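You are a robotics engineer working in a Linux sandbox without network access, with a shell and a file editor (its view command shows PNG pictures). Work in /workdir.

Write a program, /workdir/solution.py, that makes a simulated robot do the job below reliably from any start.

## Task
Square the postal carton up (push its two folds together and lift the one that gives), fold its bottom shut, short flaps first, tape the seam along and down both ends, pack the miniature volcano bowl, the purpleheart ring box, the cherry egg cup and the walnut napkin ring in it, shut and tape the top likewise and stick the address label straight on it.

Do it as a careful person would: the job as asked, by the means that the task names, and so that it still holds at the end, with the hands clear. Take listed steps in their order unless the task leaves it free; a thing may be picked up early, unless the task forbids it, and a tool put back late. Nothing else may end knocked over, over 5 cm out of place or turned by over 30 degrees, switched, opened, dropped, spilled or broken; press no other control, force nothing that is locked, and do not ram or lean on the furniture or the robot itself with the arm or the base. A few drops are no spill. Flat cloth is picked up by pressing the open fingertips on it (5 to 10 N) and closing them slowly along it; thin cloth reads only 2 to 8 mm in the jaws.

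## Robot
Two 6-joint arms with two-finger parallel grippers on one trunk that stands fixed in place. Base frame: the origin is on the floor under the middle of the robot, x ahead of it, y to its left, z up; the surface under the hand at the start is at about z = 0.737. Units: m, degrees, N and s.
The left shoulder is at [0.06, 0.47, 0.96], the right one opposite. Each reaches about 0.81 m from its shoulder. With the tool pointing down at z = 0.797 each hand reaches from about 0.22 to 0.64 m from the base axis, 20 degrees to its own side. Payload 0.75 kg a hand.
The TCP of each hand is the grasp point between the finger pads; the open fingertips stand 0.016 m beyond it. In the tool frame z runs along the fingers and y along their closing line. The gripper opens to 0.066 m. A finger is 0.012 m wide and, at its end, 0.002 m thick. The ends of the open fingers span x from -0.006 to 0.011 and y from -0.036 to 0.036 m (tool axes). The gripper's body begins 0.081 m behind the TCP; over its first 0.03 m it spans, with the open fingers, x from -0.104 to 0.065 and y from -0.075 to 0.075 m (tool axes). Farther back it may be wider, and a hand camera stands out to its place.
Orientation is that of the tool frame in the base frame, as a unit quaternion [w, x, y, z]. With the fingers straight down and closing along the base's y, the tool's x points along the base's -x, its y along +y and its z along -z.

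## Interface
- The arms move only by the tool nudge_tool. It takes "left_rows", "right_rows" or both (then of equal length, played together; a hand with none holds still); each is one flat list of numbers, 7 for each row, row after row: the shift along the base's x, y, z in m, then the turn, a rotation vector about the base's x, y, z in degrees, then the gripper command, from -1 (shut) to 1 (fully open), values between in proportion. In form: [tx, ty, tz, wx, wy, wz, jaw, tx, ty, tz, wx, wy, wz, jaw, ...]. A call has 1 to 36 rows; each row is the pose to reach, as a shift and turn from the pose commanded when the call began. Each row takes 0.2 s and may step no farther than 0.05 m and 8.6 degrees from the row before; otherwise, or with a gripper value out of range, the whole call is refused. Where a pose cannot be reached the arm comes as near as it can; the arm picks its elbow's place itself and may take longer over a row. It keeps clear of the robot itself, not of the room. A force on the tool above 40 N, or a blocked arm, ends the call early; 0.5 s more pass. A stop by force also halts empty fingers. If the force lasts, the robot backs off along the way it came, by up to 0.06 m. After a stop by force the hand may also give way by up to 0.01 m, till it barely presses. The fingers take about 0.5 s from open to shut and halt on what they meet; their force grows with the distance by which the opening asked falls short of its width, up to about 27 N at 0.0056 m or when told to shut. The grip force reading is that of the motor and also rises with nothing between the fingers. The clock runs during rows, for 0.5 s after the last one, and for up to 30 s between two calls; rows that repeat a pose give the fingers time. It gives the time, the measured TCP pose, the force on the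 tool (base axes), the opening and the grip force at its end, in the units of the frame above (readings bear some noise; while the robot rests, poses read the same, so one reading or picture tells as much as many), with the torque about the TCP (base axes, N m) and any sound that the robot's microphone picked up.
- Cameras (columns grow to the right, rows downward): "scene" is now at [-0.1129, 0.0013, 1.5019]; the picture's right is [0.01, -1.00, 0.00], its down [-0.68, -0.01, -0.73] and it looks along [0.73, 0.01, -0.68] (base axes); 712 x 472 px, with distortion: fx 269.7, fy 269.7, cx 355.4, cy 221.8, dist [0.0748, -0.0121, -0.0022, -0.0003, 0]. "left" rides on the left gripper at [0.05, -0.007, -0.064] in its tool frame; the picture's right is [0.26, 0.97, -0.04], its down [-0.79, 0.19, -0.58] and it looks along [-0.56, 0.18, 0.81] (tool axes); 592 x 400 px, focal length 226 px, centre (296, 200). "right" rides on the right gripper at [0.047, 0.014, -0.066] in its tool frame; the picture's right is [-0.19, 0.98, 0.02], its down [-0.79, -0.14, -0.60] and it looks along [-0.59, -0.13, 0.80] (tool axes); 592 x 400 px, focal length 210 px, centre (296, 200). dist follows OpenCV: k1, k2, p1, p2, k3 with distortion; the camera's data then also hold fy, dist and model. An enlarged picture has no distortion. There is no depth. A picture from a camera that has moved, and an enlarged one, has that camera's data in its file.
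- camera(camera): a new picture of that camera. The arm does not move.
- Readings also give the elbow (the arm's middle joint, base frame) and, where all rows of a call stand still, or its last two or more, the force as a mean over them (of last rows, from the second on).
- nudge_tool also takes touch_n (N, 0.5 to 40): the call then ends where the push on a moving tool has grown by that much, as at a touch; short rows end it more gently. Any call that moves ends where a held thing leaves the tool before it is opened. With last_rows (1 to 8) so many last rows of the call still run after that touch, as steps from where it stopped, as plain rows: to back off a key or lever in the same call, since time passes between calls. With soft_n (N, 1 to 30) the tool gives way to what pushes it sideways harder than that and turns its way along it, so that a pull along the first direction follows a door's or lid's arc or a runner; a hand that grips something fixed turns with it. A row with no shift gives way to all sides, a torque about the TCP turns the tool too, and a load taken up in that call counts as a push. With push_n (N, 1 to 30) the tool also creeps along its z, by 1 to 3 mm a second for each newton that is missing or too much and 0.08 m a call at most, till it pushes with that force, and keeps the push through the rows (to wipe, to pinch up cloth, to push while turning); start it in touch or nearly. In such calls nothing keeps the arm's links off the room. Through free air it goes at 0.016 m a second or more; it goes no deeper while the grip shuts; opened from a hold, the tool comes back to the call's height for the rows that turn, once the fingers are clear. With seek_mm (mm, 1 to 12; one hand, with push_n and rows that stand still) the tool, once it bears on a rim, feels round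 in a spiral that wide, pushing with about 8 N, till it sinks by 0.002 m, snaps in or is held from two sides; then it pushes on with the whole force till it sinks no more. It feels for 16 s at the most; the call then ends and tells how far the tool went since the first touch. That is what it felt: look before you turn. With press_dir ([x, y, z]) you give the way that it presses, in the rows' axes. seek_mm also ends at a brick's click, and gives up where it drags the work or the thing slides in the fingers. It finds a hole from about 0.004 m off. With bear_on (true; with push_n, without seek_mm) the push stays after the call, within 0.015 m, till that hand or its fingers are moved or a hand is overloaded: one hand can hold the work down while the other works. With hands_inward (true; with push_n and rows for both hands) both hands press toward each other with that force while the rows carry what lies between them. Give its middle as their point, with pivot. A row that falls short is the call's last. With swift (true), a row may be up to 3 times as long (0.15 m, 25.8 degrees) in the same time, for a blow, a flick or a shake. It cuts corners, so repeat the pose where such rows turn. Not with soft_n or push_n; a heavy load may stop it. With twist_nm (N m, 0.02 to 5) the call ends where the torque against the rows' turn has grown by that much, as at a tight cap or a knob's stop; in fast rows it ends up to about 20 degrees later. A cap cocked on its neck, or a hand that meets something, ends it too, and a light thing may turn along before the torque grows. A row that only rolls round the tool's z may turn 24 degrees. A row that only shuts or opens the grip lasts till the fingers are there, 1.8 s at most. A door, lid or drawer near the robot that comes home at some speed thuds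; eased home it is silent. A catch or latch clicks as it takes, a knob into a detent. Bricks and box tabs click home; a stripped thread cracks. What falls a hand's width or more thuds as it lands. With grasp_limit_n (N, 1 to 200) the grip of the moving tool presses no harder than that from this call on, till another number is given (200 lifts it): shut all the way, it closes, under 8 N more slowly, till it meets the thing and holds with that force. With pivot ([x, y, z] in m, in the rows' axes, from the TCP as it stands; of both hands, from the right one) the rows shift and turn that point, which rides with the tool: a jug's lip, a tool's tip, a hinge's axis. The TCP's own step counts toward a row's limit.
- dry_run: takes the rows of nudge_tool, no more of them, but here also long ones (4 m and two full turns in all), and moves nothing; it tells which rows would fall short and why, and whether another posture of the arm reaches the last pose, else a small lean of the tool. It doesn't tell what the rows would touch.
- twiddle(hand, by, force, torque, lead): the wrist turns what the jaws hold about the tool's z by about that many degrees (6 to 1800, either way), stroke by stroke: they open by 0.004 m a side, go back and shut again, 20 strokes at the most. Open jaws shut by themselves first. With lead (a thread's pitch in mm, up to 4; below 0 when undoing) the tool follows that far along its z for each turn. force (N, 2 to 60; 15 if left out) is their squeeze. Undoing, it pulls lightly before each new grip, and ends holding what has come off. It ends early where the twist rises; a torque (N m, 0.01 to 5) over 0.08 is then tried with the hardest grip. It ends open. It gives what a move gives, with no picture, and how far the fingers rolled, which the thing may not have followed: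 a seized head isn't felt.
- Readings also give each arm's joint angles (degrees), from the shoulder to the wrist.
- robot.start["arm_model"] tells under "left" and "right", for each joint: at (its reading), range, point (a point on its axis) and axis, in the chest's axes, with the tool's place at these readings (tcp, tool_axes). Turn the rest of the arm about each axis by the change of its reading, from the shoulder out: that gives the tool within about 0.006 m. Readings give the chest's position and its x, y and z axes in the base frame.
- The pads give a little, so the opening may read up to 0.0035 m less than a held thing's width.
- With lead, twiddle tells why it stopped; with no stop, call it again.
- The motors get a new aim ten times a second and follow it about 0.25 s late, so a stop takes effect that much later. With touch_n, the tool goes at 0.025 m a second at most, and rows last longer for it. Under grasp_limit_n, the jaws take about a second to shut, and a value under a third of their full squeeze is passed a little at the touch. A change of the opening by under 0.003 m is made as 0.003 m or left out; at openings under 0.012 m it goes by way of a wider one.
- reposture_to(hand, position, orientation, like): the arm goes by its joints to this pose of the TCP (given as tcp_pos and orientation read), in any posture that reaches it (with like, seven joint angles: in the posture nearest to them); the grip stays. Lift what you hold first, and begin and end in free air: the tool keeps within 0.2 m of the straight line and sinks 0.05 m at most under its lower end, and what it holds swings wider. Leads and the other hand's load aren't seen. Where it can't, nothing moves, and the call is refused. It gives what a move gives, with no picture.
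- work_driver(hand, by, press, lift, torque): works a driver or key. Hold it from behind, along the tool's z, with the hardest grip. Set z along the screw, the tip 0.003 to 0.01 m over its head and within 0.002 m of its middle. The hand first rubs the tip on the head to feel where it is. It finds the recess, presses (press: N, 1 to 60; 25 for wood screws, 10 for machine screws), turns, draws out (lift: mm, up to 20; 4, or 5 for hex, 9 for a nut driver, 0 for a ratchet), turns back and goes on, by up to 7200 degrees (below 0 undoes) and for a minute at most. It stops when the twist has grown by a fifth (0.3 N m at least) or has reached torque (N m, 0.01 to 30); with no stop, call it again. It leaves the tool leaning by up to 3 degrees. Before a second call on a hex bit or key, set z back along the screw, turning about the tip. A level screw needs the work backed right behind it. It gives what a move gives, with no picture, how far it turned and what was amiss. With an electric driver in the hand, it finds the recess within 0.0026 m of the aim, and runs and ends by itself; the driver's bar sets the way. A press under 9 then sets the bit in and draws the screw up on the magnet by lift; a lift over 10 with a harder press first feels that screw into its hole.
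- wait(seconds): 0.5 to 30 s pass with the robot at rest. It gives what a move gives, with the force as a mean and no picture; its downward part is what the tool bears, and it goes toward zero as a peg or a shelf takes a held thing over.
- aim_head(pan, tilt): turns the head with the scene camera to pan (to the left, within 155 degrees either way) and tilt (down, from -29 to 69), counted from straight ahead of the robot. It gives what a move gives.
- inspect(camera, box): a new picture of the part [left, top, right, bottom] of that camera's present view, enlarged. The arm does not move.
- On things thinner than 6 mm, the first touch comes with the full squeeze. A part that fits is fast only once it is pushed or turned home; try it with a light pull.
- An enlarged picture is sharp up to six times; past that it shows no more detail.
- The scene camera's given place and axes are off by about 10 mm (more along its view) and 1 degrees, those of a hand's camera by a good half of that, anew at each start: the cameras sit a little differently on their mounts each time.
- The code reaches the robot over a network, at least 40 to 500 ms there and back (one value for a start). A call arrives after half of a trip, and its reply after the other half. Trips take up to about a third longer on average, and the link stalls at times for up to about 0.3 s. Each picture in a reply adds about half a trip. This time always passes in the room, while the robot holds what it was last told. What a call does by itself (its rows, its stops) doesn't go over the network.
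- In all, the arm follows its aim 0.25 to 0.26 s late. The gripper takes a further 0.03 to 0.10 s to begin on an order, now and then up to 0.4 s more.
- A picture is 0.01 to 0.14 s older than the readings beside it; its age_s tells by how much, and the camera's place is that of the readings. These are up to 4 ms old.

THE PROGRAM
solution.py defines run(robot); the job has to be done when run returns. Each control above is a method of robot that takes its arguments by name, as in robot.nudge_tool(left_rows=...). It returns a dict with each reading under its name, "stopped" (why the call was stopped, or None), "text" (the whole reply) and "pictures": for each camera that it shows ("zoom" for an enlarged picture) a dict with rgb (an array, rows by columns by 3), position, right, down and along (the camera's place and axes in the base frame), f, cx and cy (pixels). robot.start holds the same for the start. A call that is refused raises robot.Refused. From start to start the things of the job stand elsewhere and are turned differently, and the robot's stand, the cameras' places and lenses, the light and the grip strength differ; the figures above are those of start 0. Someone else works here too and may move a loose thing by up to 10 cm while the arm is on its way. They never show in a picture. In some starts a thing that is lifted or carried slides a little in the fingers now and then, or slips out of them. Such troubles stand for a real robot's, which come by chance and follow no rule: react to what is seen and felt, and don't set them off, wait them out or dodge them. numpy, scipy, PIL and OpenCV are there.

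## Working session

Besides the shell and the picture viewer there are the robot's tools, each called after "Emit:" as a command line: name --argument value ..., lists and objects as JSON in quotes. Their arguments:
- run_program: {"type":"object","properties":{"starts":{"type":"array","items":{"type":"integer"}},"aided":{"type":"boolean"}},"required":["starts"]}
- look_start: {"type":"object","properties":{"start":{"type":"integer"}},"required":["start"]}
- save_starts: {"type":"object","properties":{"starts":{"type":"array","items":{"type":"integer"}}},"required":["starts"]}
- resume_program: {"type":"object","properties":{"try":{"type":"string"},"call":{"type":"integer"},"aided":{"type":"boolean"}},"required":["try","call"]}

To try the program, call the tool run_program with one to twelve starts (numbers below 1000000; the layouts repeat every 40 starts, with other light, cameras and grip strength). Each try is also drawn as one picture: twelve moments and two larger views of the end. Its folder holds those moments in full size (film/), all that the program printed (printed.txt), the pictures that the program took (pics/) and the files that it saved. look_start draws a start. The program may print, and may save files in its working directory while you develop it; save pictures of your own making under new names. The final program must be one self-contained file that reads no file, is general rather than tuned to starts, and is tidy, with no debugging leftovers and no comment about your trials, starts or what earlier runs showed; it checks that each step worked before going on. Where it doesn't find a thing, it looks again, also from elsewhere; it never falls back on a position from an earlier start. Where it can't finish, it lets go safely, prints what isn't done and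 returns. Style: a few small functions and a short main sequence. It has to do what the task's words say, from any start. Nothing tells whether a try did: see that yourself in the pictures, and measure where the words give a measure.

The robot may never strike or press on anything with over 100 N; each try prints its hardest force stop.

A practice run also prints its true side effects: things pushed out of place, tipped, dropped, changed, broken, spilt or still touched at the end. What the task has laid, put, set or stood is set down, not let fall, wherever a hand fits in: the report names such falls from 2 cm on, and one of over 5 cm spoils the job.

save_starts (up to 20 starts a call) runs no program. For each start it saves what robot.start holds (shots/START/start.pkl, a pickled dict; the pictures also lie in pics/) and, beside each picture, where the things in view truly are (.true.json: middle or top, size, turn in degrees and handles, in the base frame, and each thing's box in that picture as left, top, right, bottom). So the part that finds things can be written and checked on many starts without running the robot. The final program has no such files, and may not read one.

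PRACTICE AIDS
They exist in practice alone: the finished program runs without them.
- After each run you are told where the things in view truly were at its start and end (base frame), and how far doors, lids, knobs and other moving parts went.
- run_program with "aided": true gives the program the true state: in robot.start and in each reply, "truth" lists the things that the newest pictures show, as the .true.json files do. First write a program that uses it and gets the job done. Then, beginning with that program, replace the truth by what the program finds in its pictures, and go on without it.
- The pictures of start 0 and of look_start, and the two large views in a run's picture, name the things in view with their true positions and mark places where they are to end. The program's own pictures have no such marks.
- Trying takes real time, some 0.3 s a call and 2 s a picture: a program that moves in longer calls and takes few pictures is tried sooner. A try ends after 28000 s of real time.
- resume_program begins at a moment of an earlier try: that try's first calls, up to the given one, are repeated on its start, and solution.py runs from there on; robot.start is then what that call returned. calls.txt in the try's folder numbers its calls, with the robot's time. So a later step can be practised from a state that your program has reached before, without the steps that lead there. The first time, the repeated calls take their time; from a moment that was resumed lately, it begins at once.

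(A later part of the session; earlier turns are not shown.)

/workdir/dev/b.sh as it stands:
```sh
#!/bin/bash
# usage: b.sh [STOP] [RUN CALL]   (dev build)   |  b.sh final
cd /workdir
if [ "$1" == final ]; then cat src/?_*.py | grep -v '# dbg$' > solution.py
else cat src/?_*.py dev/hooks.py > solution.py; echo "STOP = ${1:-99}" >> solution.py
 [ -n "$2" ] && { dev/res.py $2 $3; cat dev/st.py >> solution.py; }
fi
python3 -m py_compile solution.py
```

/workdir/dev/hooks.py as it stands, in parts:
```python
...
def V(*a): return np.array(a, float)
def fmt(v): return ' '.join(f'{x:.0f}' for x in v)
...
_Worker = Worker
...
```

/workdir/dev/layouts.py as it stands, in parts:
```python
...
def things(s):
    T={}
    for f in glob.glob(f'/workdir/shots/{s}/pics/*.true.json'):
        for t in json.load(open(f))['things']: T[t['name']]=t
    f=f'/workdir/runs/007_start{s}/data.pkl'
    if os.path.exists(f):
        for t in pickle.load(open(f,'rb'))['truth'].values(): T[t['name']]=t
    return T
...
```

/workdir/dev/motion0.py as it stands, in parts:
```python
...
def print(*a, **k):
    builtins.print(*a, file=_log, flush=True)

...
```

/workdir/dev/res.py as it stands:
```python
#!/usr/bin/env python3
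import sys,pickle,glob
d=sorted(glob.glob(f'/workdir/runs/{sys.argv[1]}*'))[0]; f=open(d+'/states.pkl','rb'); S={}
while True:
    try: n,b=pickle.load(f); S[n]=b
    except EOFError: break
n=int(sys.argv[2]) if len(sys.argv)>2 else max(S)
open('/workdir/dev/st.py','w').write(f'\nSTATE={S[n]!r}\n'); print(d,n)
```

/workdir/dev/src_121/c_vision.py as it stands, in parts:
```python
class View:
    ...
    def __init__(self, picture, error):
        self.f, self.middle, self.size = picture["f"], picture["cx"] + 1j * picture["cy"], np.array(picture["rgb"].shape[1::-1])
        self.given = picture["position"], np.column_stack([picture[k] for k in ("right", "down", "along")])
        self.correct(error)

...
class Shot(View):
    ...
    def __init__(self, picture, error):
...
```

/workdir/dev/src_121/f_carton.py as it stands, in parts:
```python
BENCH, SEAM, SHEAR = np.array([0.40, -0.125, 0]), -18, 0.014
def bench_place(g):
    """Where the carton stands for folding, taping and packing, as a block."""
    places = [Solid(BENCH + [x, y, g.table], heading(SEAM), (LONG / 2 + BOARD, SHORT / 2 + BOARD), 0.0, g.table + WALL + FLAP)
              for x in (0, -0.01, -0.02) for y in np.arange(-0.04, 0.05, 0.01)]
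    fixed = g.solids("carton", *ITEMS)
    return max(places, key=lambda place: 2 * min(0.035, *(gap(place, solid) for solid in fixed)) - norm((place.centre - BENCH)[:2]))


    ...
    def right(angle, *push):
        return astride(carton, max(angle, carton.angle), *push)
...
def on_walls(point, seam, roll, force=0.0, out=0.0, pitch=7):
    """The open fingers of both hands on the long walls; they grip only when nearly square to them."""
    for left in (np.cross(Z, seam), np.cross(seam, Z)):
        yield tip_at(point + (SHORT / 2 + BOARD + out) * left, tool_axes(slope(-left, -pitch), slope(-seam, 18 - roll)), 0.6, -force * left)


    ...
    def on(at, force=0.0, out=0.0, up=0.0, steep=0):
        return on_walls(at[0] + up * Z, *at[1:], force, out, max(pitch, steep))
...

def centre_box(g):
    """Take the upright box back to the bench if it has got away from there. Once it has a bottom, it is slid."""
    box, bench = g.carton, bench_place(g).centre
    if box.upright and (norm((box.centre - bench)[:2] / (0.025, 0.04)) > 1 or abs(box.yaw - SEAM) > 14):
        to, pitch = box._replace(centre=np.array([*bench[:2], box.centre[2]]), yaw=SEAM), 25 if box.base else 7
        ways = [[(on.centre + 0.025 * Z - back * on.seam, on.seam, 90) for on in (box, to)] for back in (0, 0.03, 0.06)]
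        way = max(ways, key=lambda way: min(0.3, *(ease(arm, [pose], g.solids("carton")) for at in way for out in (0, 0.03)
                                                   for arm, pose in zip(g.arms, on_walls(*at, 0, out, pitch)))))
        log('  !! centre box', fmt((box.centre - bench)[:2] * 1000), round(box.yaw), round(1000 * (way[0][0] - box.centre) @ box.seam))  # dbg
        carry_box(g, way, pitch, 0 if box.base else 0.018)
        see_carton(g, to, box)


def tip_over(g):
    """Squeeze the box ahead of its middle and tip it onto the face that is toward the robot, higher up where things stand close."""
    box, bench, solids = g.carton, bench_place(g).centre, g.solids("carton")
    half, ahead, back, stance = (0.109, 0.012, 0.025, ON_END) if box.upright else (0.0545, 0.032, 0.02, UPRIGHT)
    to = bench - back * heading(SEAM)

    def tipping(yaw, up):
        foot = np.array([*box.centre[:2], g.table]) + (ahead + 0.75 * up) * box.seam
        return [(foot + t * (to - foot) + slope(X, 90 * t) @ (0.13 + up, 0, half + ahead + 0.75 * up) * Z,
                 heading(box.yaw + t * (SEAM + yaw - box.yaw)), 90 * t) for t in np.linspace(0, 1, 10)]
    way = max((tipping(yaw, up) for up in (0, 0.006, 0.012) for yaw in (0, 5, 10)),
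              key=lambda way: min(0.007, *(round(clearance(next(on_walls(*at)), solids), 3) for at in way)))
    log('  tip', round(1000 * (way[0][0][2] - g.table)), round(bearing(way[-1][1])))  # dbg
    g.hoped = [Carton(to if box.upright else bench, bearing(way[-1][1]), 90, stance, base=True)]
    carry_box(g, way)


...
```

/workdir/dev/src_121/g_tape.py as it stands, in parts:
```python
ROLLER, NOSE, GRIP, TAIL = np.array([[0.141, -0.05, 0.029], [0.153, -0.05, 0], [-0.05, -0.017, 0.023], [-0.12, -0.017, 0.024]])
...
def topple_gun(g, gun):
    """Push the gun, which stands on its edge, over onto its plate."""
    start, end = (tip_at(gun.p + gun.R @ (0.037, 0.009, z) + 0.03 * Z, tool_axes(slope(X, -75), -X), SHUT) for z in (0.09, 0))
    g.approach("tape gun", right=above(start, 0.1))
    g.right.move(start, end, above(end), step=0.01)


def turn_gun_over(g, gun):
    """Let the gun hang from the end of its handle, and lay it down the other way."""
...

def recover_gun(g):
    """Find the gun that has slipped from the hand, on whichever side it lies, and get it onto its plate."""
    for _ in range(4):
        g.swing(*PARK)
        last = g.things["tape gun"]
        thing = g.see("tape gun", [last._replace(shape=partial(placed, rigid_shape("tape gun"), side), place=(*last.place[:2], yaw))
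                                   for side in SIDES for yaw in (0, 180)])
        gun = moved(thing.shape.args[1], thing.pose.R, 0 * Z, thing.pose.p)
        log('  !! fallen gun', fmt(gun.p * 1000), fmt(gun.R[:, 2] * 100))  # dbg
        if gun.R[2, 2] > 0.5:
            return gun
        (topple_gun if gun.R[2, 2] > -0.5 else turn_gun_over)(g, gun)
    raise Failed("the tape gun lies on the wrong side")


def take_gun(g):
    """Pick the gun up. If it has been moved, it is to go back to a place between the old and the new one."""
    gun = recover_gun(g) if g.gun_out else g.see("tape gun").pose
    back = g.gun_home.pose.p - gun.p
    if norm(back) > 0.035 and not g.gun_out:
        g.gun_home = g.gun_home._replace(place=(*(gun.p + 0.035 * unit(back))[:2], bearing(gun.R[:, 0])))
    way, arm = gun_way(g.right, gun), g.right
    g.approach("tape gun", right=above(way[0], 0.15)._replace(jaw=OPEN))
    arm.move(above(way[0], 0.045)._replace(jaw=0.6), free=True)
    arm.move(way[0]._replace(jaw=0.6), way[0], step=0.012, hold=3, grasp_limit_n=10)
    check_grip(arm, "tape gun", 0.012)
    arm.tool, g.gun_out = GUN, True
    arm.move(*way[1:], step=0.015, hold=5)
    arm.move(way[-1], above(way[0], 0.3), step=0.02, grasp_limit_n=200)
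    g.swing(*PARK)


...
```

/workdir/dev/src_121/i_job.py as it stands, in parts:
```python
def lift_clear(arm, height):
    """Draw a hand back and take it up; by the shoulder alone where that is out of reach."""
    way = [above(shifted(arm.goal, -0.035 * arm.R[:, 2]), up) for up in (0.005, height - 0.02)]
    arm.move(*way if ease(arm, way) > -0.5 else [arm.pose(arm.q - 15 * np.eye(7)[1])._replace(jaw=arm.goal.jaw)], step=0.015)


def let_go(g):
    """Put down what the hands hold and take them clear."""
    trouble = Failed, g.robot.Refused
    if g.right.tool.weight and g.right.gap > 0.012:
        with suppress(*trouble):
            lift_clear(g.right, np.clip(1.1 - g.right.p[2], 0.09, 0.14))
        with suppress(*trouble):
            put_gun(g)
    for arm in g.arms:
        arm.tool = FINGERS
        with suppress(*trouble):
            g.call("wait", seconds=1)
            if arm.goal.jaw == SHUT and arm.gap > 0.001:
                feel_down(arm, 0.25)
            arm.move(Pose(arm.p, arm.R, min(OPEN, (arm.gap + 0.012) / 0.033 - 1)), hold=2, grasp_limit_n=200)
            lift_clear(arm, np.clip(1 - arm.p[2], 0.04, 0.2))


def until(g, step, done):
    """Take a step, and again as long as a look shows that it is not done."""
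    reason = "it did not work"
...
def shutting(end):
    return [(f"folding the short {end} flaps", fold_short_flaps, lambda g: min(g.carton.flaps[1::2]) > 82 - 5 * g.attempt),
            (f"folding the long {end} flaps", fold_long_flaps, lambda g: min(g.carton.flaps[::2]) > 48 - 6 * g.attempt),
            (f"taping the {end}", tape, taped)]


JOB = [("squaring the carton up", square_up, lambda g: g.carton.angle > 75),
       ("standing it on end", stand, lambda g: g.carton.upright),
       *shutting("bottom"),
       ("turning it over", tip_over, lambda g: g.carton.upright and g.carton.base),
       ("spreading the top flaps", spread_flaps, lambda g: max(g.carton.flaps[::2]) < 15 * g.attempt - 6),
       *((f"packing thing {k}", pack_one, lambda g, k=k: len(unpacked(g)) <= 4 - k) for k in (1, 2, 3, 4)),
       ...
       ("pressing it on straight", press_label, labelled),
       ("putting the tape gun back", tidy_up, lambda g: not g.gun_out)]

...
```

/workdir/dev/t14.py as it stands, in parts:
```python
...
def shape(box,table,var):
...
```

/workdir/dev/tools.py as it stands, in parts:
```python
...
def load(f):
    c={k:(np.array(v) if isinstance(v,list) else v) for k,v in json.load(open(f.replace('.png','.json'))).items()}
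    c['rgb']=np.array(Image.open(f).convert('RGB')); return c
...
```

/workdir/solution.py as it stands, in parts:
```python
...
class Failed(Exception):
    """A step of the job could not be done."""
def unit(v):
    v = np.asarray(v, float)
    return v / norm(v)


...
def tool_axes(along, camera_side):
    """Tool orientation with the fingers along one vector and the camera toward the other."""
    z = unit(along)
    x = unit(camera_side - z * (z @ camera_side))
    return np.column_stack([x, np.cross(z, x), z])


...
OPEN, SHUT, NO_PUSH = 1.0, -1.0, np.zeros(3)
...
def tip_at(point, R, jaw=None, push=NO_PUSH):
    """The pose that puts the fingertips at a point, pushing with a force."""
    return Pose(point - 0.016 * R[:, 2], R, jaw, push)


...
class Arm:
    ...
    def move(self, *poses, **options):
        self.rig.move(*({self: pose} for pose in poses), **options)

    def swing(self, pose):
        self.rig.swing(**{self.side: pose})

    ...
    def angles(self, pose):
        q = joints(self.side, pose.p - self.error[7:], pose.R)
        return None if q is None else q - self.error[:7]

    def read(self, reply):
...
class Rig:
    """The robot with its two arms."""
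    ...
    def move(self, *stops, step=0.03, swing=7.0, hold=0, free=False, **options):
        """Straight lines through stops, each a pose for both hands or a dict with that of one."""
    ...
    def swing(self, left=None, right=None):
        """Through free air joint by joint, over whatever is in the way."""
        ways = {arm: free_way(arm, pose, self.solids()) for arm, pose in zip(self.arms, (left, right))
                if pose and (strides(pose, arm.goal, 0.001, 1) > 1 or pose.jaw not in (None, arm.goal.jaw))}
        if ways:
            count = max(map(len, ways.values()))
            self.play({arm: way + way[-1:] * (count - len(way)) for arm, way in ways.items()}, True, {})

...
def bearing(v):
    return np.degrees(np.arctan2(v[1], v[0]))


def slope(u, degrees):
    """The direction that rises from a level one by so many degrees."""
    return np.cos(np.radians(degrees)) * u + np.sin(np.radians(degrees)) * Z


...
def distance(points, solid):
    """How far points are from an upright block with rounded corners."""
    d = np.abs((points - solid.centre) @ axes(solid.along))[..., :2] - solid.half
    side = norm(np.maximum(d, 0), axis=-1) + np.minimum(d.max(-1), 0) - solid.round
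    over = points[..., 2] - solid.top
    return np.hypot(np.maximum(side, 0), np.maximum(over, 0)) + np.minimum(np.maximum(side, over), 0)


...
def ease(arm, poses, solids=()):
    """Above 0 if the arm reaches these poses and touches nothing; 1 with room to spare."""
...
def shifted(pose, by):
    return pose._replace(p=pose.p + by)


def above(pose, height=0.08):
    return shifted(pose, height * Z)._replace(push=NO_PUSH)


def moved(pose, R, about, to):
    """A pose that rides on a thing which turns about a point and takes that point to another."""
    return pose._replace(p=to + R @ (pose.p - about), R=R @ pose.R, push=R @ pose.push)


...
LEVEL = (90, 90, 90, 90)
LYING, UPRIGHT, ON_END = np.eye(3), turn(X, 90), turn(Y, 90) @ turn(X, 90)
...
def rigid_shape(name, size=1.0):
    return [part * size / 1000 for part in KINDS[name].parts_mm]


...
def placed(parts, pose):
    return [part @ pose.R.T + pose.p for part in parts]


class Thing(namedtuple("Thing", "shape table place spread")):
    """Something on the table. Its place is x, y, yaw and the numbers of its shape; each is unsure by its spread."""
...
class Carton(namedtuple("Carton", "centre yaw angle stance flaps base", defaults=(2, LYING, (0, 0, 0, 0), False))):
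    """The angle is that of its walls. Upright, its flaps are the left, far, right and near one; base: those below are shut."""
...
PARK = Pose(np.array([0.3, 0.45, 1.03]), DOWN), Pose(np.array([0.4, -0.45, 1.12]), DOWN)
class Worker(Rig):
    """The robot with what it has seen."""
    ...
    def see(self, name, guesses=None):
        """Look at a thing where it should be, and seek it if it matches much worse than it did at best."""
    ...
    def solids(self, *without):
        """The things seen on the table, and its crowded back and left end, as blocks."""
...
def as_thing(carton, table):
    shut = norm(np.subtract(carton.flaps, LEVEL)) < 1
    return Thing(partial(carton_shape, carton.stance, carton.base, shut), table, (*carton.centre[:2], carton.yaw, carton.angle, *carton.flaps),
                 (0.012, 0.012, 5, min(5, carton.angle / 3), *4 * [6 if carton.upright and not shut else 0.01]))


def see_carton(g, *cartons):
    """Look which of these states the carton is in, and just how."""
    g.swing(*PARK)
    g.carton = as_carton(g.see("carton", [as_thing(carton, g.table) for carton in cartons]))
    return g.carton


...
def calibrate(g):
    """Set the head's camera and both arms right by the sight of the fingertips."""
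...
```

View /workdir/pics/m.png

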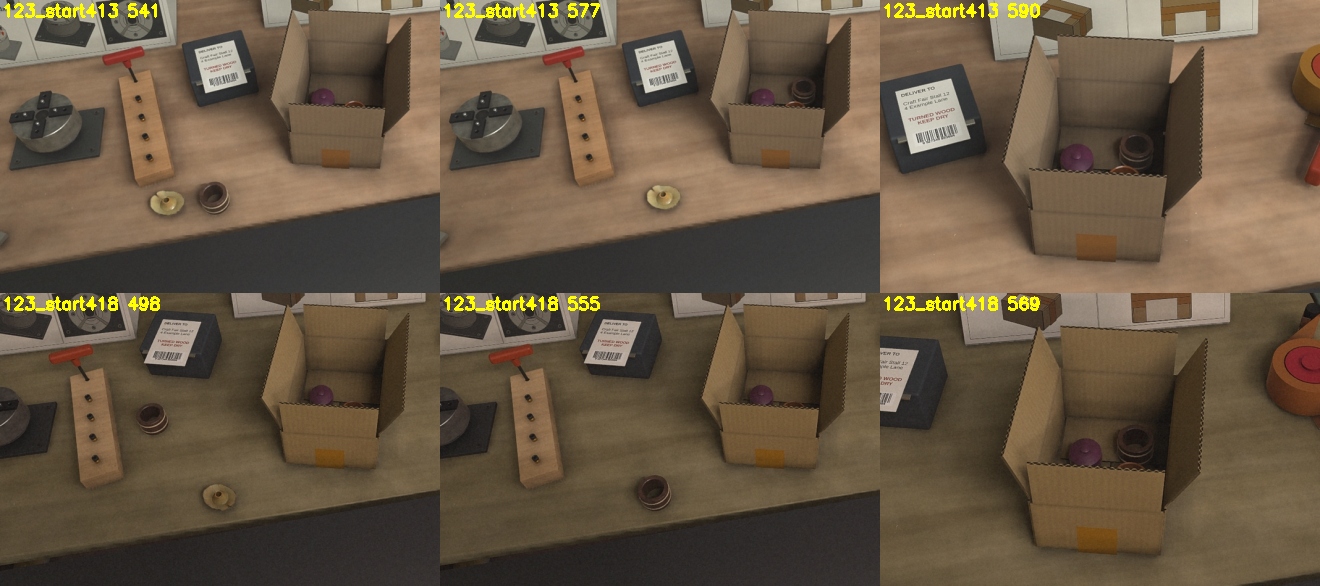

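```bash
cd /workdir; sed -n '23,75p' src/f_carton.py; grep -n "def tool_axes" -A16 src/a_core.py; grep -n "def check_grip" -A6 src/*.py; grep -n "STATE: self.robot" dev/hooks.py | cut -c190-600; sed -n '634,648p' runs/123_start421/calls.txt
```

```text
def on_top(flat, left, aside, force=0.0, up=0.0):
    """Fingertips on top of the flat carton, toward its two folds."""
    top = flat.centre + (0.007 + up) * Z
    return (tip_at(top + flat.axes @ (aside / 2 - 0.14, aside, 0), tool_axes(left, -Z), -0.4, -force * Z),
            tip_at(top + 0.06 * flat.seam, tool_axes(-Z, heading(-150)), -0.4, -force * Z))


def slide(g, flat, to):
    """Press on the flat carton with both hands and slide it to another place."""
    way, height = slide_way(flat, to._replace(centre=to.centre + 0.012 * unit(to.centre - flat.centre)), 9), SHORT * slope(X, g.carton.angle)[2]
    hold = max(((slope(heading(yaw), -pitch), aside) for aside in (0, 0.04) for pitch in (75, 60, 45) for yaw in (-100, -85, -45, -30, -15)),
               key=lambda hold: ease(g.left, [on_top(t, *hold)[0] for t in way], g.solids("carton")) - 5 * hold[1])
    log('  slide', fmt(hold[0] * 100), hold[1])  # dbg
    g.approach("carton", *on_top(flat, *hold, up=height + 0.075))
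    g.move(on_top(flat, *hold, up=height + 0.015), free=True)
    g.move(*(on_top(t, *hold, 5, -0.003) for t in way), step=0.008)
    g.move(on_top(to, *hold), on_top(to, *hold, up=height + 0.075))


def on_folds(carton, angle, force=0.0, out=0.0, up=(0, 0), tilt=11):
    """The corner of one left finger in the left fold, the flanks of the right fingers on the right fold.

    That finger stands on the table, so its tilt sets its corner to the crease's height. Near the robot's body its hand narrows."""
    u, v, left = carton.seam, carton.left, left_fold(carton)
    right = left + LONG * u + SHORT * slope(u, angle)
    t = np.interp(angle, (15, 70), (0, 1))
    tilt += (44 - tilt) * t * t + np.interp(angle, (80, 95), (0, 7))
    R = turn(Z, 55 * max(0, 1 - 1.7 * t)) @ turn(v, -tilt) @ turn(u, -32 * (1 - t * t)) @ tool_axes(-Z, -u)
    opening = 0.066 - t * np.clip(2 * (0.325 - left[0]), 0, 0.044)
    return (finger_at(left - (0.008 + out) * u + (0.002 + 0.003 * t + up[0]) * Z, R, v, force * (0.5 - 0.4 * t) * u, opening),
            tip_at(right + (0.008 + 0.012 * t + out) * u + (up[1] - 0.004 - 0.003 * t) * Z, turn(v, -26 * t) @ tool_axes(-Z, u), 0.3,
                   -force * slope(u, 0.4 * angle)))


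def astride(carton, angle, force=0.0, down=0.0, out=0.0):
    """The right fingers astride the raised fold: one pushes the right wall, the other bears down on the upper one."""
    u, (along, _, rise) = carton.seam, slope(X, max(angle, 65))
    tip = left_fold(carton) + (LONG + out + (BOARD - 0.014 * along) / rise) * u + SHORT * slope(u, angle) - 0.014 * Z
    return finger_at(tip, tool_axes(slope(-u, -74), -carton.left), u, -force * u - down * Z)


def strength(point):
    """How hard the right arm can push sideways at a point before it counts as blocked."""
    return min(27, 0.052 * STIFFNESS[0] / norm(point[:2] - (0.06, -0.47)) ** 2)


def push_folds(g, carton, tilt):
    """Push the folds together and lift the right one, which gives. The left finger stays as a stop."""
    def go(*steps):
        g.move(*(on_folds(carton, max(angle, carton.angle), force, out, up, tilt) for angle, force, out in steps), step=0.008, swing=5)
    g.approach("carton", *on_folds(carton, carton.angle, 0, 0.008, (0.08, 0.08), tilt))
    g.hoped = [lying(left_fold(carton), carton.yaw, angle) for angle in (20, 45, 70, 88)]
36:def tool_axes(along, camera_side):
37-    """Tool orientation with the fingers along one vector and the camera toward the other."""
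38-    z = unit(along)
39-    x = unit(camera_side - z * (z @ camera_side))
40-    return np.column_stack([x, np.cross(z, x), z])
41-
42-
43-DOWN = tool_axes(-Z, -X)
44-UPPER, FORE, HAND, KINK = 0.306, 0.300, 0.200, 11.3
45-
46-
47-def joints(side, p, R):
48-    """Joint angles that put the TCP at this pose, or None if it is out of reach."""
49-    w = p - HAND * R[:, 2] - np.array([0.06, 0.47 * SIDE[side], 0.96])
50-    r, d = np.hypot(w[0], w[1]), norm(w)
51-    if d > UPPER + FORE - 1e-3:
52-        return None
src/e_items.py:15:def check_grip(arm, name, width):
src/e_items.py-16-    if arm.gap < width:
src/e_items.py-17-        raise Failed(f"the {name} is not in the hand")
src/e_items.py-18-
src/e_items.py-19-
src/e_items.py-20-def pick(g, arm, name, grip):
src/e_items.py-21-    arm.swing(above(grip))
home.R[:, 0]))) if hasattr(self.gun_home, 'R') else self.gun_home
634 1236.9 s inspect
635 1241.8 s nudge_tool
636 1242.7 s reposture_to
637 1244.3 s wait
638 1245.5 s nudge_tool
639 1247.3 s nudge_tool
640 1249.0 s wait
641 1250.2 s nudge_tool
642 1251.9 s nudge_tool
643 1256.2 s nudge_tool
644 1256.3 s inspect
645 1257.4 s inspect
646 1258.1 s inspect
647 1263.7 s nudge_tool
648 1263.8 s inspect
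```

```bash
cd /workdir; grep -n "def search" -A22 src/c_vision.py; python3 - <<'E'
import re
def sub(f,a,b):
    s=open(f).read(); assert s.count(a)==1,(f,a,s.count(a)); open(f,'w').write(s.replace(a,b))
s=open('src/g_tape.py').read()
old=s[s.index('def recover_gun(g):'):s.index('def take_gun(g):')]
new='''def drag_gun(g, gun):
    """Press both fingertips on the gun and draw it away from the box."""
    across, top = unit(np.cross(Z, gun.R[:, 0])), gun.p + gun.R @ (0.037, 0, 0.027) + 0.025 * Z
    hands = [tip_at(top, tool_axes(slope(across, pitch), side * across), OPEN, -8 * Z) for pitch in (-90, -70, -110) for side in (1, -1)]
    start, end = max(([hand, shifted(hand, (0.23 - gun.p[0] / 2, -0.11, 0))] for hand in hands), key=lambda way: ease(g.right, way, g.solids("tape gun")))
    g.right.swing(above(start))
    g.right.move(above(start, 0.015), free=True)
    g.right.move(start, end, above(end), step=0.008)


def see_fallen_gun(g):
    """Find the gun that has slipped from the hand, on whichever side it lies."""
    g.swing(*PARK)
    last = g.things["tape gun"]
    thing = g.see("tape gun", [last._replace(shape=partial(placed, rigid_shape("tape gun"), side), place=last.place + yaw * Z)
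                               for side in SIDES for yaw in (0, 180)])
    return moved(thing.shape.args[1], thing.pose.R, 0 * Z, thing.pose.p)


def recover_gun(g):
    """Get the fallen gun onto its plate, with room for the hand between its handle and the box."""
    for _ in range(5):
        gun = see_fallen_gun(g)
        log('  !! fallen gun', fmt(gun.p * 1000), fmt(gun.R[:, 2] * 100))  # dbg
        if abs(gun.R[2, 2]) < 0.5:
            topple_gun(g, gun)
        elif distance(placed([GRIP, TAIL], gun), g.things["carton"].solid).min() < 0.08 - 0.01 * g.attempt:
            drag_gun(g, gun)
        elif gun.R[2, 2] < 0:
            turn_gun_over(g, gun)
        else:
            return gun
    raise Failed("the fallen tape gun cannot be gripped")


'''
sub('src/g_tape.py',old,new)
sub('src/i_job.py','''            lift_clear(arm, np.clip(1 - arm.p[2], 0.04, 0.2))
''','''            lift_clear(arm, np.clip(1 - arm.p[2], 0.04, 0.2))
    if g.gun_out:
        with suppress(*trouble):
            see_fallen_gun(g)
''')
sub('src/i_job.py','"""Put down what the hands hold and take them clear."""','"""Put down what the hands hold, take them clear and see where a lost gun lies."""')
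sub('src/i_job.py','''JOB = [("squaring''','''GUN_BACK = "putting the tape gun back", tidy_up, lambda g: not g.gun_out
JOB = [("squaring''')
sub('src/i_job.py','''       *shutting("bottom"),
''','''       *shutting("bottom"),
       GUN_BACK,
''')
sub('src/i_job.py','''       ("putting the tape gun back", tidy_up, lambda g: not g.gun_out)]''','''       GUN_BACK]''')
s=open('src/f_carton.py').read()
old=s[s.index('def centre_box(g):'):s.index('def tip_over(g):')]
new='''def centre_box(g):
    """Take the upright box back to the bench if it has got away from there. Once it has a bottom, it is slid.

    Where the left hand cannot come square to its wall, both come askew, and their squeeze turns the box."""
    def mark(way):
        if ease(g.left, [above(next(on_walls(*way[0], 0, 0.06, max(pitch, 20))), 0.1)]) < -8:
            return -99
        return min(0.3, *(ease(arm, [pose], g.solids("carton")) for at in way for out in (0, 0.03)
                          for arm, pose in zip(g.arms, on_walls(*at, 0, out, pitch)))) - 30 * norm(way[0][1] - box.seam)
    box, bench = g.carton, bench_place(g).centre
    if box.upright and (norm((box.centre - bench)[:2] / (0.025, 0.04)) > 1 or abs(box.yaw - SEAM) > 14):
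        to, pitch = box._replace(centre=np.array([*bench[:2], box.centre[2]]), yaw=SEAM), 25 if box.base else 7
        way = max(([(on.centre + 0.025 * Z - back * on.seam, on.seam, 90) for on in (box._replace(yaw=box.yaw + skew), to)]
                   for skew in (0, 8, 16) for back in (0, 0.03, 0.06)), key=mark)
        log('  !! centre box', fmt((box.centre - bench)[:2] * 1000), round(box.yaw), round(1000 * (way[0][0] - box.centre) @ box.seam), round(bearing(way[0][1])))  # dbg
        carry_box(g, way, pitch, 0 if box.base else 0.018)
        see_carton(g, to, box)


'''
sub('src/f_carton.py',old,new)
E
dev/b.sh; cat >> solution.py <<'E'
def run(robot):
    g = Worker(robot); g.k = len(JOB) - 1
    try:
        g.swing(*PARK); calibrate(g); g.table = 0.7458
        g.matches['carton'] = 0.3
        see_carton(g, Carton(V(.444, -.117, .798), -35, 90, UPRIGHT, LEVEL, True))
        for n, p in (('label feeder', (.614, .147, -16)), ('screw rack', (.495, .294, 28)), ('tape gun', (.475, -.43, 180))):
            g.things[n] = Thing(partial(rigid_shape, n), g.table, p, (0.005, 0.005, 5))
        g.matches['tape gun'] = 0.6; g.gun_home = g.things['tape gun']._replace(place=(.475, -.43, 10)); g.gun_out = True
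        let_go(g)
        until(g, *JOB[-1][1:]); log('DONE')
    except Exception:
        log('ABORT', traceback.format_exc()[-650:]); let_go(g)
E
cp solution.py dev/t421.py; cat > /tmp/t.py <<'E'
import os; os.chdir('/tmp')
exec(open('/workdir/dev/t421.py').read())
import pickle
log=print
class R: start=pickle.load(open(sorted(__import__('glob').glob('/workdir/shots/*/start.pkl'))[0],'rb'))
g=_Worker.__new__(_Worker); Rig.__init__(g,R); g.table=.7458; g.things={}; g.attempt=0
for n, p in (('label feeder', (.614, .147, -16)), ('screw rack', (.495, .294, 28)), ('tape gun', (.475, -.43, 180))):
    g.things[n] = Thing(partial(rigid_shape, n), g.table, p, (0.005, 0.005, 5))
carry_box=see_carton=lambda *a:0
for base in (True,False):
  for c,yaw in (((.444,-.117),-35),((.41,-.13),-40),((.41,-.13),-50),((.46,-.13),-18),((.49,-.1),-18),((.37,-.13),-18),((.41,-.13),0),((.41,-.19),-18)):
    g.carton=Carton(V(*c,.798 if base else .87),yaw,90,UPRIGHT,LEVEL,base); g.things['carton']=as_thing(g.carton,g.table); centre_box(g)
g.carton=Carton(V(.41,-.13,.798),-18,90,UPRIGHT,LEVEL,True); g.things['carton']=as_thing(g.carton,g.table)
g.right.swing=lambda p:print('ease',round(ease(g.right,[p],g.solids('tape gun')),2),end=' ')
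g.right.move=lambda *p,**k:print(round(ease(g.right,p,g.solids('tape gun')),2),fmt(g.right.angles(p[0])),end=' | ')
for side in SIDES[:2]:
  for pl in ((.55,-.29,-25),(.5,-.3,0),(.5,-.33,180),(.47,-.38,-80),(.45,-.33,-130)):
    th=g.things['tape gun']._replace(place=pl); gun=moved(side,th.pose.R,0*Z,th.pose.p)
    print(pl,distance(placed([GRIP, TAIL], gun), g.things["carton"].solid),end=' '); drag_gun(g,gun); print()
print(g.things['tape gun'].place+180*Z)
E
python3 /tmp/t.py
```

```text
126:def search(shot, thing, area, turns):
127-    """The best match of a thing anywhere in an area, turned by up to so many degrees either way, and the thing there."""
128-    size = norm(corners(thing.shape(*thing.place[3:]))[:, :2], axis=1).max()
129-    grain, found = 0.002 + size / 70, []
130-    tiles = np.ceil(np.ptp(area, axis=1) / (0.12 + 1.3 * size)).astype(int)
131-    tile, blur, stride = np.ptp(area, axis=1) / tiles, grain * shot.f / norm(shot.eye - (*np.mean(area, 1), thing.table)), 200 * grain / size
132-    shifts = np.array(list(product(*(np.arange(-side / 2, side / 2, 1.4 * grain) for side in tile), [0])))
133-    for i, j, yaw in product(*map(range, tiles), np.arange(-turns, turns + 1, stride)):
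134-        place = np.r_[np.min(area, 1) + tile * (i + 0.5, j + 0.5), thing.place[2] + yaw, thing.place[3:]]
135-        parts = thing.model(*place)
136-        matches = shot.matcher(parts, blur)(corners(parts) + shifts[:, None])
137-        place[:2] += shifts[matches.argmax(), :2]
138-        found.append((matches.max(), *place))
139-    spread = (grain, grain, stride / 2, *thing.spread[3:])
140-    match, place = best_of(fit(shot, thing.model, guess[1:], spread, (blur, (blur + 1) / 2, 1)) for guess in sorted(found)[-5:])
141-    return match, thing._replace(place=place)
  !! centre box 44 8 -35 -59 -27
  !! centre box 10 -5 -40 -59 -32
  !! centre box 10 -5 -50 -58 -34
  !! centre box 60 -5 -18 -30 -18
  !! centre box 90 25 -18 -30 -18
  !! centre box -30 -5 -18 0 -18
  !! centre box 10 -5 0 0 0
  !! centre box 10 -65 -18 -30 -18
  !! centre box 44 8 -35 -30 -27
  !! centre box 10 -5 -40 -30 -32
  !! centre box 10 -5 -50 -58 -34
  !! centre box 60 -5 -18 -30 -18
  !! centre box 90 25 -18 -30 -18
  !! centre box -30 -5 -18 0 -18
  !! centre box 10 -5 0 0 0
  !! centre box 10 -65 -18 -30 -18Traceback (most recent call last):
  File "/tmp/t.py", line 19, in <module>
    print(pl,distance(placed([GRIP, TAIL], gun), g.things["carton"].solid),end=' '); drag_gun(g,gun); print()
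             ~~~~~~~~^^^^^^^^^^^^^^^^^^^^^^^^^^^^^^^^^^^^^^^^^^^^^^^^^^^^^
  File "<string>", line 283, in distance
TypeError: list indices must be integers or slices, not tuple
```

```bash
cd /workdir; sed -i 's/distance(placed(\[GRIP, TAIL\], gun),/distance(gun.p + [GRIP, TAIL] @ gun.R.T,/' src/g_tape.py dev/t421.py /tmp/t.py; python3 /tmp/t.py | tail -12; cp dev/t421.py solution.py
```

```text
  !! centre box 10 -65 -18 -30 -18
(0.55, -0.29, -25) [0.0462 0.0322] ease 1.0 1.0 17 48 0 60 0 73 132 | 1.0 17 49 0 60 0 71 132 | 
(0.5, -0.3, 0) [0.0865 0.1081] ease 1.0 1.0 20 39 0 76 0 65 110 | 1.0 20 40 0 77 0 63 110 | 
(0.5, -0.33, 180) [0.0959 0.1503] ease 1.0 1.0 19 26 0 100 0 54 -71 | 1.0 19 27 0 101 -0 52 -71 | 
(0.47, -0.38, -80) [0.1041 0.0423] ease 1.0 1.0 7 25 0 102 -0 53 -3 | 1.0 7 26 0 103 0 51 -3 | 
(0.45, -0.33, -130) [0.0461 0.02  ] ease 1.0 1.0 17 19 0 111 -0 49 -123 | 1.0 17 21 0 112 0 47 -123 | 
(0.55, -0.29, -25) [ 0.0287 -0.0014] ease 1.0 1.0 17 48 0 59 0 74 132 | 1.0 17 49 0 60 0 72 132 | 
(0.5, -0.3, 0) [0.0536 0.0752] ease 1.0 1.0 20 39 0 76 0 66 110 | 1.0 20 40 0 76 0 64 110 | 
(0.5, -0.33, 180) [0.1232 0.1682] ease 1.0 1.0 19 25 0 101 -0 55 -71 | 1.0 19 26 0 101 0 52 -71 | 
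(0.47, -0.38, -80) [0.0913 0.028 ] ease 1.0 1.0 7 24 0 102 -0 54 -3 | 1.0 7 26 0 103 -0 52 -3 | 
(0.45, -0.33, -130) [0.0653 0.0508] ease 1.0 1.0 17 18 0 112 0 50 -123 | 1.0 17 20 0 112 0 48 -123 | 
[  0.475  -0.43  360.   ]
```

Emit:
resume_program --try "123_start421" --call 777 --aided true

```text
start 421: the program ran to its end; ended at 1967 s after 175 calls; force stops 1, the hardest at 41 N; side effects: none; picture: runs/124_start421/film.png
truly, at the start (base frame, m): miniature volcano bowl middle [0.426, 0.099, 0.757], turned -28.0 degrees; postal carton inside top [0.433, -0.088, 0.824], turned -108.0 degrees; purpleheart ring box middle [0.46, 0.173, 0.765], turned 175.0 degrees; cherry egg cup middle [0.355, 0.101, 0.766], turned 122.0 degrees; walnut napkin ring middle [0.495, 0.107, 0.762], turned -97.0 degrees; address label middle [0.614, 0.147, 0.821], turned -106.0 degrees; jaw screw middle [0.414, 0.252, 0.78], turned -152.0 degrees; postal carton back bottom flap middle [0.345, -0.216, 0.757], turned to 0.0 degrees (shut 90.0, open 0.0); jaw screw middle [0.454, 0.273, 0.78], turned -152.0 degrees; postal carton front bottom flap middle [0.391, -0.074, 0.748], turned to 0.0 degrees (shut 90.0, open 0.0); postal carton back wall middle [0.429, -0.244, 0.757], turned to 178.0 degrees (shut 90.0, open 0.0); postal carton left bottom flap middle [0.405, -0.047, 0.754], turned to 0.0 degrees (shut 90.0, open 0.0); jaw screw middle [0.495, 0.294, 0.78], turned -152.0 degrees; postal carton left wall middle [0.485, -0.073, 0.754], turned to 2.0 degrees (shut 90.0, open 0.0); screw rack middle [0.495, 0.294, 0.764], turned -62.0 degrees; postal carton back top flap middle [0.513, -0.272, 0.757], turned to 0.0 degrees (shut 90.0, open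 0.0)
truly, at the end (base frame, m): postal carton middle [0.427, -0.023, 0.798], turned -21.0 degrees; miniature volcano bowl middle [0.393, -0.06, 0.761], turned -83.0 degrees; postal carton inside top [0.4, -0.095, 0.754], turned -21.0 degrees; purpleheart ring box middle [0.431, -0.087, 0.771], turned 118.0 degrees; cherry egg cup middle [0.395, -0.126, 0.769], turned -138.0 degrees; walnut napkin ring middle [0.461, -0.17, 0.769], turned 110.0 degrees; address label middle [0.412, -0.068, 0.851], turned -110.0 degrees; dovetail jaw middle [0.41, 0.517, 0.759], turned 5.0 degrees; dovetail jaw middle [0.331, 0.588, 0.759], turned 99.0 degrees; jaw screw middle [0.414, 0.252, 0.78], turned -152.0 degrees; jaw screw middle [0.454, 0.273, 0.78], turned -152.0 degrees; jaw screw middle [0.495, 0.294, 0.78], turned -152.0 degrees; red hex key middle [0.584, 0.341, 0.803], turned -62.0 degrees; red tape gun middle [0.466, -0.431, 0.775], turned 9.0 degrees; dovetail jaw middle [0.45, 0.64, 0.759], turned 102.0 degrees; screw rack middle [0.495, 0.294, 0.764], turned -62.0 degrees
truly, parts that move: postal carton back bottom flap turns from 90 (shut) to 0 (open) degrees: 0 at the start, -7.2 to 90.4 on the way, 90 at the end; postal carton front bottom flap turns from 90 (shut) to 0 (open) degrees: 0 at the start, -1.4 to 90.4 on the way, 90 at the end; postal carton back wall turns from 90 (shut) to 0 (open) degrees: 178 at the start, 45 to 178 on the way, 90.8 at the end; postal carton left bottom flap turns from 90 (shut) to 0 (open) degrees: 0 at the start, 0 to 153.6 on the way, 89.7 at the end; postal carton left wall turns from 90 (shut) to 0 (open) degrees: 2 at the start, 2 to 135 on the way, 89.2 at the end; postal carton back top flap turns from 90 (shut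) to 0 (open) degrees: 0 at the start, -46.7 to 90.4 on the way, 90.2 at the end; postal carton left top flap turns from 90 (shut) to 0 (open) degrees: 0 at the start, 0 to 154.9 on the way, 90.7 at the end; postal carton front top flap turns from 90 (shut) to 0 (open) degrees: 0 at the start, -33.2 to 90.4 on the way, 90.3 at the end
```

```bash
cd /workdir; cut -c1-170 runs/124_start421/log.txt; ls runs/124_start421/pics/*.png | xargs -n1 basename | awk -F_ '{printf "%s%s ", $1, substr($2,1,1)}' | tail -c 250
```

```text
calib 54 0.58 1.6 | 4 1 -6 0 2 -13 | 3 -2 0 2 -14 -4 -37 -0 -1 0 | 13 -0 -0 -0 -30 -8 6 -0 0 1
  88 carton 0.33 423 -70 -33 89 90 90 90 90 | e ? yaw -33 tilt 90 a -1 
  search tape gun 0.10 0.60
  98 tape gun 0.68 549 -310 336 | e -1 1 yaw -24 TILT 176
== 17 tidy_up #0 call 98 t 1686 cpu 35
  !! centre box 23 25 -33 -30 -33
  100 carton 0.31 423 -70 -33 89 90 90 90 90 | e 1 0 yaw -33 tilt 90 a 89 bb90 bf90 tb90 tf90 tl91 tr90
  104 tipped: 427 -23 798 yaw -21 tilt 90 a 89 bb90 bf90 bl90 tb90 tf90 tl91 tr90 | l 6 8 -4 F 6 -1 -3 g 52 | r -2 -3 -1 F -3 -2 0 g 52
  107 carton 0.32 402 -95 -20 89 90 90 90 90 | e ? yaw -21 tilt 90 a -1 
  108 tape gun 0.68 549 -310 336
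  !! fallen gun 549 -310 802 6 -3 -100
  search tape gun 0.11 0.68
  115 tape gun 0.51 502 -413 329 | e -3 2 yaw -31 TILT 180
  !! fallen gun 502 -413 802 6 -4 -100
  search tape gun 0.21 0.55
  122 tape gun 0.50 502 -413 329 | e -3 2 yaw -31 TILT 180
  ! 126 stopped in row 23 (right hand): the held thing left the tool
  128 FAILED a thing slipped from the hand @1429: 427 -23 798 yaw -21 tilt 90 a -1 tr90 | r -0 -0 -0 F 4 -1 1 g 0
  search tape gun 0.13 0.50
  139 tape gun 0.53 377 -469 451 | e 1 -1 yaw 91 TILT 174
  140 carton 0.32 402 -95 -20 89 90 90 90 90 | e ? yaw -21 tilt 90 a -1 
== 17 tidy_up #1 call 140 t 1827 cpu 97
  141 tape gun 0.51 377 -469 451 | e 1 -1 yaw 91 TILT 176
  !! fallen gun 377 -469 802 -0 7 -100
  143 tape gun 0.56 377 -471 451 | e 2 -2 yaw 91 TILT 176
  146 hanging: 367 -444 948 yaw -113 tilt 86 z 45 359 tip 303 451 268 | r -4 1 -7 F -2 -0 -7 g 22
  search tape gun 0.09 0.56
  154 tape gun 0.61 409 -416 714 | e 2 0 yaw -7
  !! fallen gun 409 -416 746 0 0 100
  157 tape gun 0.54 409 -416 714 | e 2 0 yaw -7
  hang 8 -7
  172 gun back: 466 -431 775 yaw 9 tilt 0 z 0 58 tip 416 -457 157 | r -0 0 -0 F 0 1 -2 g 53
  175 carton 0.32 402 -95 -20 89 90 90 90 90 | e ? yaw -21 tilt 90 a -1 
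DONE
877z 879z 881z 885z 887z 889z 890z 891z 892z 893z 895z 897z 899z 901z 903z 905z 907z 909z 911z 914z 916z 918z 921z 923z 926z 928z 937z 938z 939z 941z 945z 948z 949z 954z 955z 956z 960z 963z 964z 970z 979z 980z 981z 982z 983z 985z 989z 995z 996z 997z 
```

```bash
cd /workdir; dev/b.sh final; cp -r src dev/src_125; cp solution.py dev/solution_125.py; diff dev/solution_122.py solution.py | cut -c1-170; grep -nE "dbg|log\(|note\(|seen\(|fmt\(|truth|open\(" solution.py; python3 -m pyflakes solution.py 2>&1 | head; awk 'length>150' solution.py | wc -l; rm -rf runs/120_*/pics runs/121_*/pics
```

```text
1210c1210,1217
<     """Take the upright box back to the bench if it has got away from there. Once it has a bottom, it is slid."""
---
>     """Take the upright box back to the bench if it has got away from there. Once it has a bottom, it is slid.
> 
>     Where the left hand cannot come square to its wall, both come askew, and their squeeze turns the box."""
>     def mark(way):
>         if ease(g.left, [above(next(on_walls(*way[0], 0, 0.06, max(pitch, 20))), 0.1)]) < -8:
>             return -99
>         return min(0.3, *(ease(arm, [pose], g.solids("carton")) for at in way for out in (0, 0.03)
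>                           for arm, pose in zip(g.arms, on_walls(*at, 0, out, pitch)))) - 30 * norm(way[0][1] - box.seam)
1214,1216c1221,1222
<         ways = [[(on.centre + 0.025 * Z - back * on.seam, on.seam, 90) for on in (box, to)] for back in (0, 0.03, 0.06)]
<         way = max(ways, key=lambda way: min(0.3, *(ease(arm, [pose], g.solids("carton")) for at in way for out in (0, 0.03)
<                                                    for arm, pose in zip(g.arms, on_walls(*at, 0, out, pitch)))))
---
>         way = max(([(on.centre + 0.025 * Z - back * on.seam, on.seam, 90) for on in (box._replace(yaw=box.yaw + skew), to)]
>                    for skew in (0, 8, 16) for back in (0, 0.03, 0.06)), key=mark)
1306a1313,1331
> def drag_gun(g, gun):
>     """Press both fingertips on the gun and draw it away from the box."""
>     across, top = unit(np.cross(Z, gun.R[:, 0])), gun.p + gun.R @ (0.037, 0, 0.027) + 0.025 * Z
>     hands = [tip_at(top, tool_axes(slope(across, pitch), side * across), OPEN, -8 * Z) for pitch in (-90, -70, -110) for side in (1, -1)]
>     start, end = max(([hand, shifted(hand, (0.23 - gun.p[0] / 2, -0.11, 0))] for hand in hands), key=lambda way: ease(g.right, way, g.solids("tape gun")))
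>     g.right.swing(above(start))
>     g.right.move(above(start, 0.015), free=True)
>     g.right.move(start, end, above(end), step=0.008)
> 
> 
> def see_fallen_gun(g):
>     """Find the gun that has slipped from the hand, on whichever side it lies."""
>     g.swing(*PARK)
>     last = g.things["tape gun"]
>     thing = g.see("tape gun", [last._replace(shape=partial(placed, rigid_shape("tape gun"), side), place=last.place + yaw * Z)
>                                for side in SIDES for yaw in (0, 180)])
>     return moved(thing.shape.args[1], thing.pose.R, 0 * Z, thing.pose.p)
> 
> 
1308,1315c1333,1342
<     """Find the gun that has slipped from the hand, on whichever side it lies, and get it onto its plate."""
<     for _ in range(4):
<         g.swing(*PARK)
<         last = g.things["tape gun"]
<         thing = g.see("tape gun", [last._replace(shape=partial(placed, rigid_shape("tape gun"), side), place=(*last.place[:2], yaw))
<                                    for side in SIDES for yaw in (0, 180)])
<         gun = moved(thing.shape.args[1], thing.pose.R, 0 * Z, thing.pose.p)
<         if gun.R[2, 2] > 0.5:
---
>     """Get the fallen gun onto its plate, with room for the hand between its handle and the box."""
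>     for _ in range(5):
>         gun = see_fallen_gun(g)
>         if abs(gun.R[2, 2]) < 0.5:
>             topple_gun(g, gun)
>         elif distance(gun.p + [GRIP, TAIL] @ gun.R.T, g.things["carton"].solid).min() < 0.08 - 0.01 * g.attempt:
>             drag_gun(g, gun)
>         elif gun.R[2, 2] < 0:
>             turn_gun_over(g, gun)
>         else:
1317,1318c1344
<         (topple_gun if gun.R[2, 2] > -0.5 else turn_gun_over)(g, gun)
<     raise Failed("the tape gun lies on the wrong side")
---
>     raise Failed("the fallen tape gun cannot be gripped")
1639c1665
<     """Put down what the hands hold and take them clear."""
---
>     """Put down what the hands hold, take them clear and see where a lost gun lies."""
1653a1680,1682
>     if g.gun_out:
>         with suppress(*trouble):
>             see_fallen_gun(g)
1679a1709
> GUN_BACK = "putting the tape gun back", tidy_up, lambda g: not g.gun_out
1682a1713
>        GUN_BACK,
1689c1720
<        ("putting the tape gun back", tidy_up, lambda g: not g.gun_out)]
---
>        GUN_BACK]
392:        light = np.log(cv2.GaussianBlur(np.float32(picture["rgb"]), (0, 0), 1) + 8)
python3.13: No module named pyflakes
2
```

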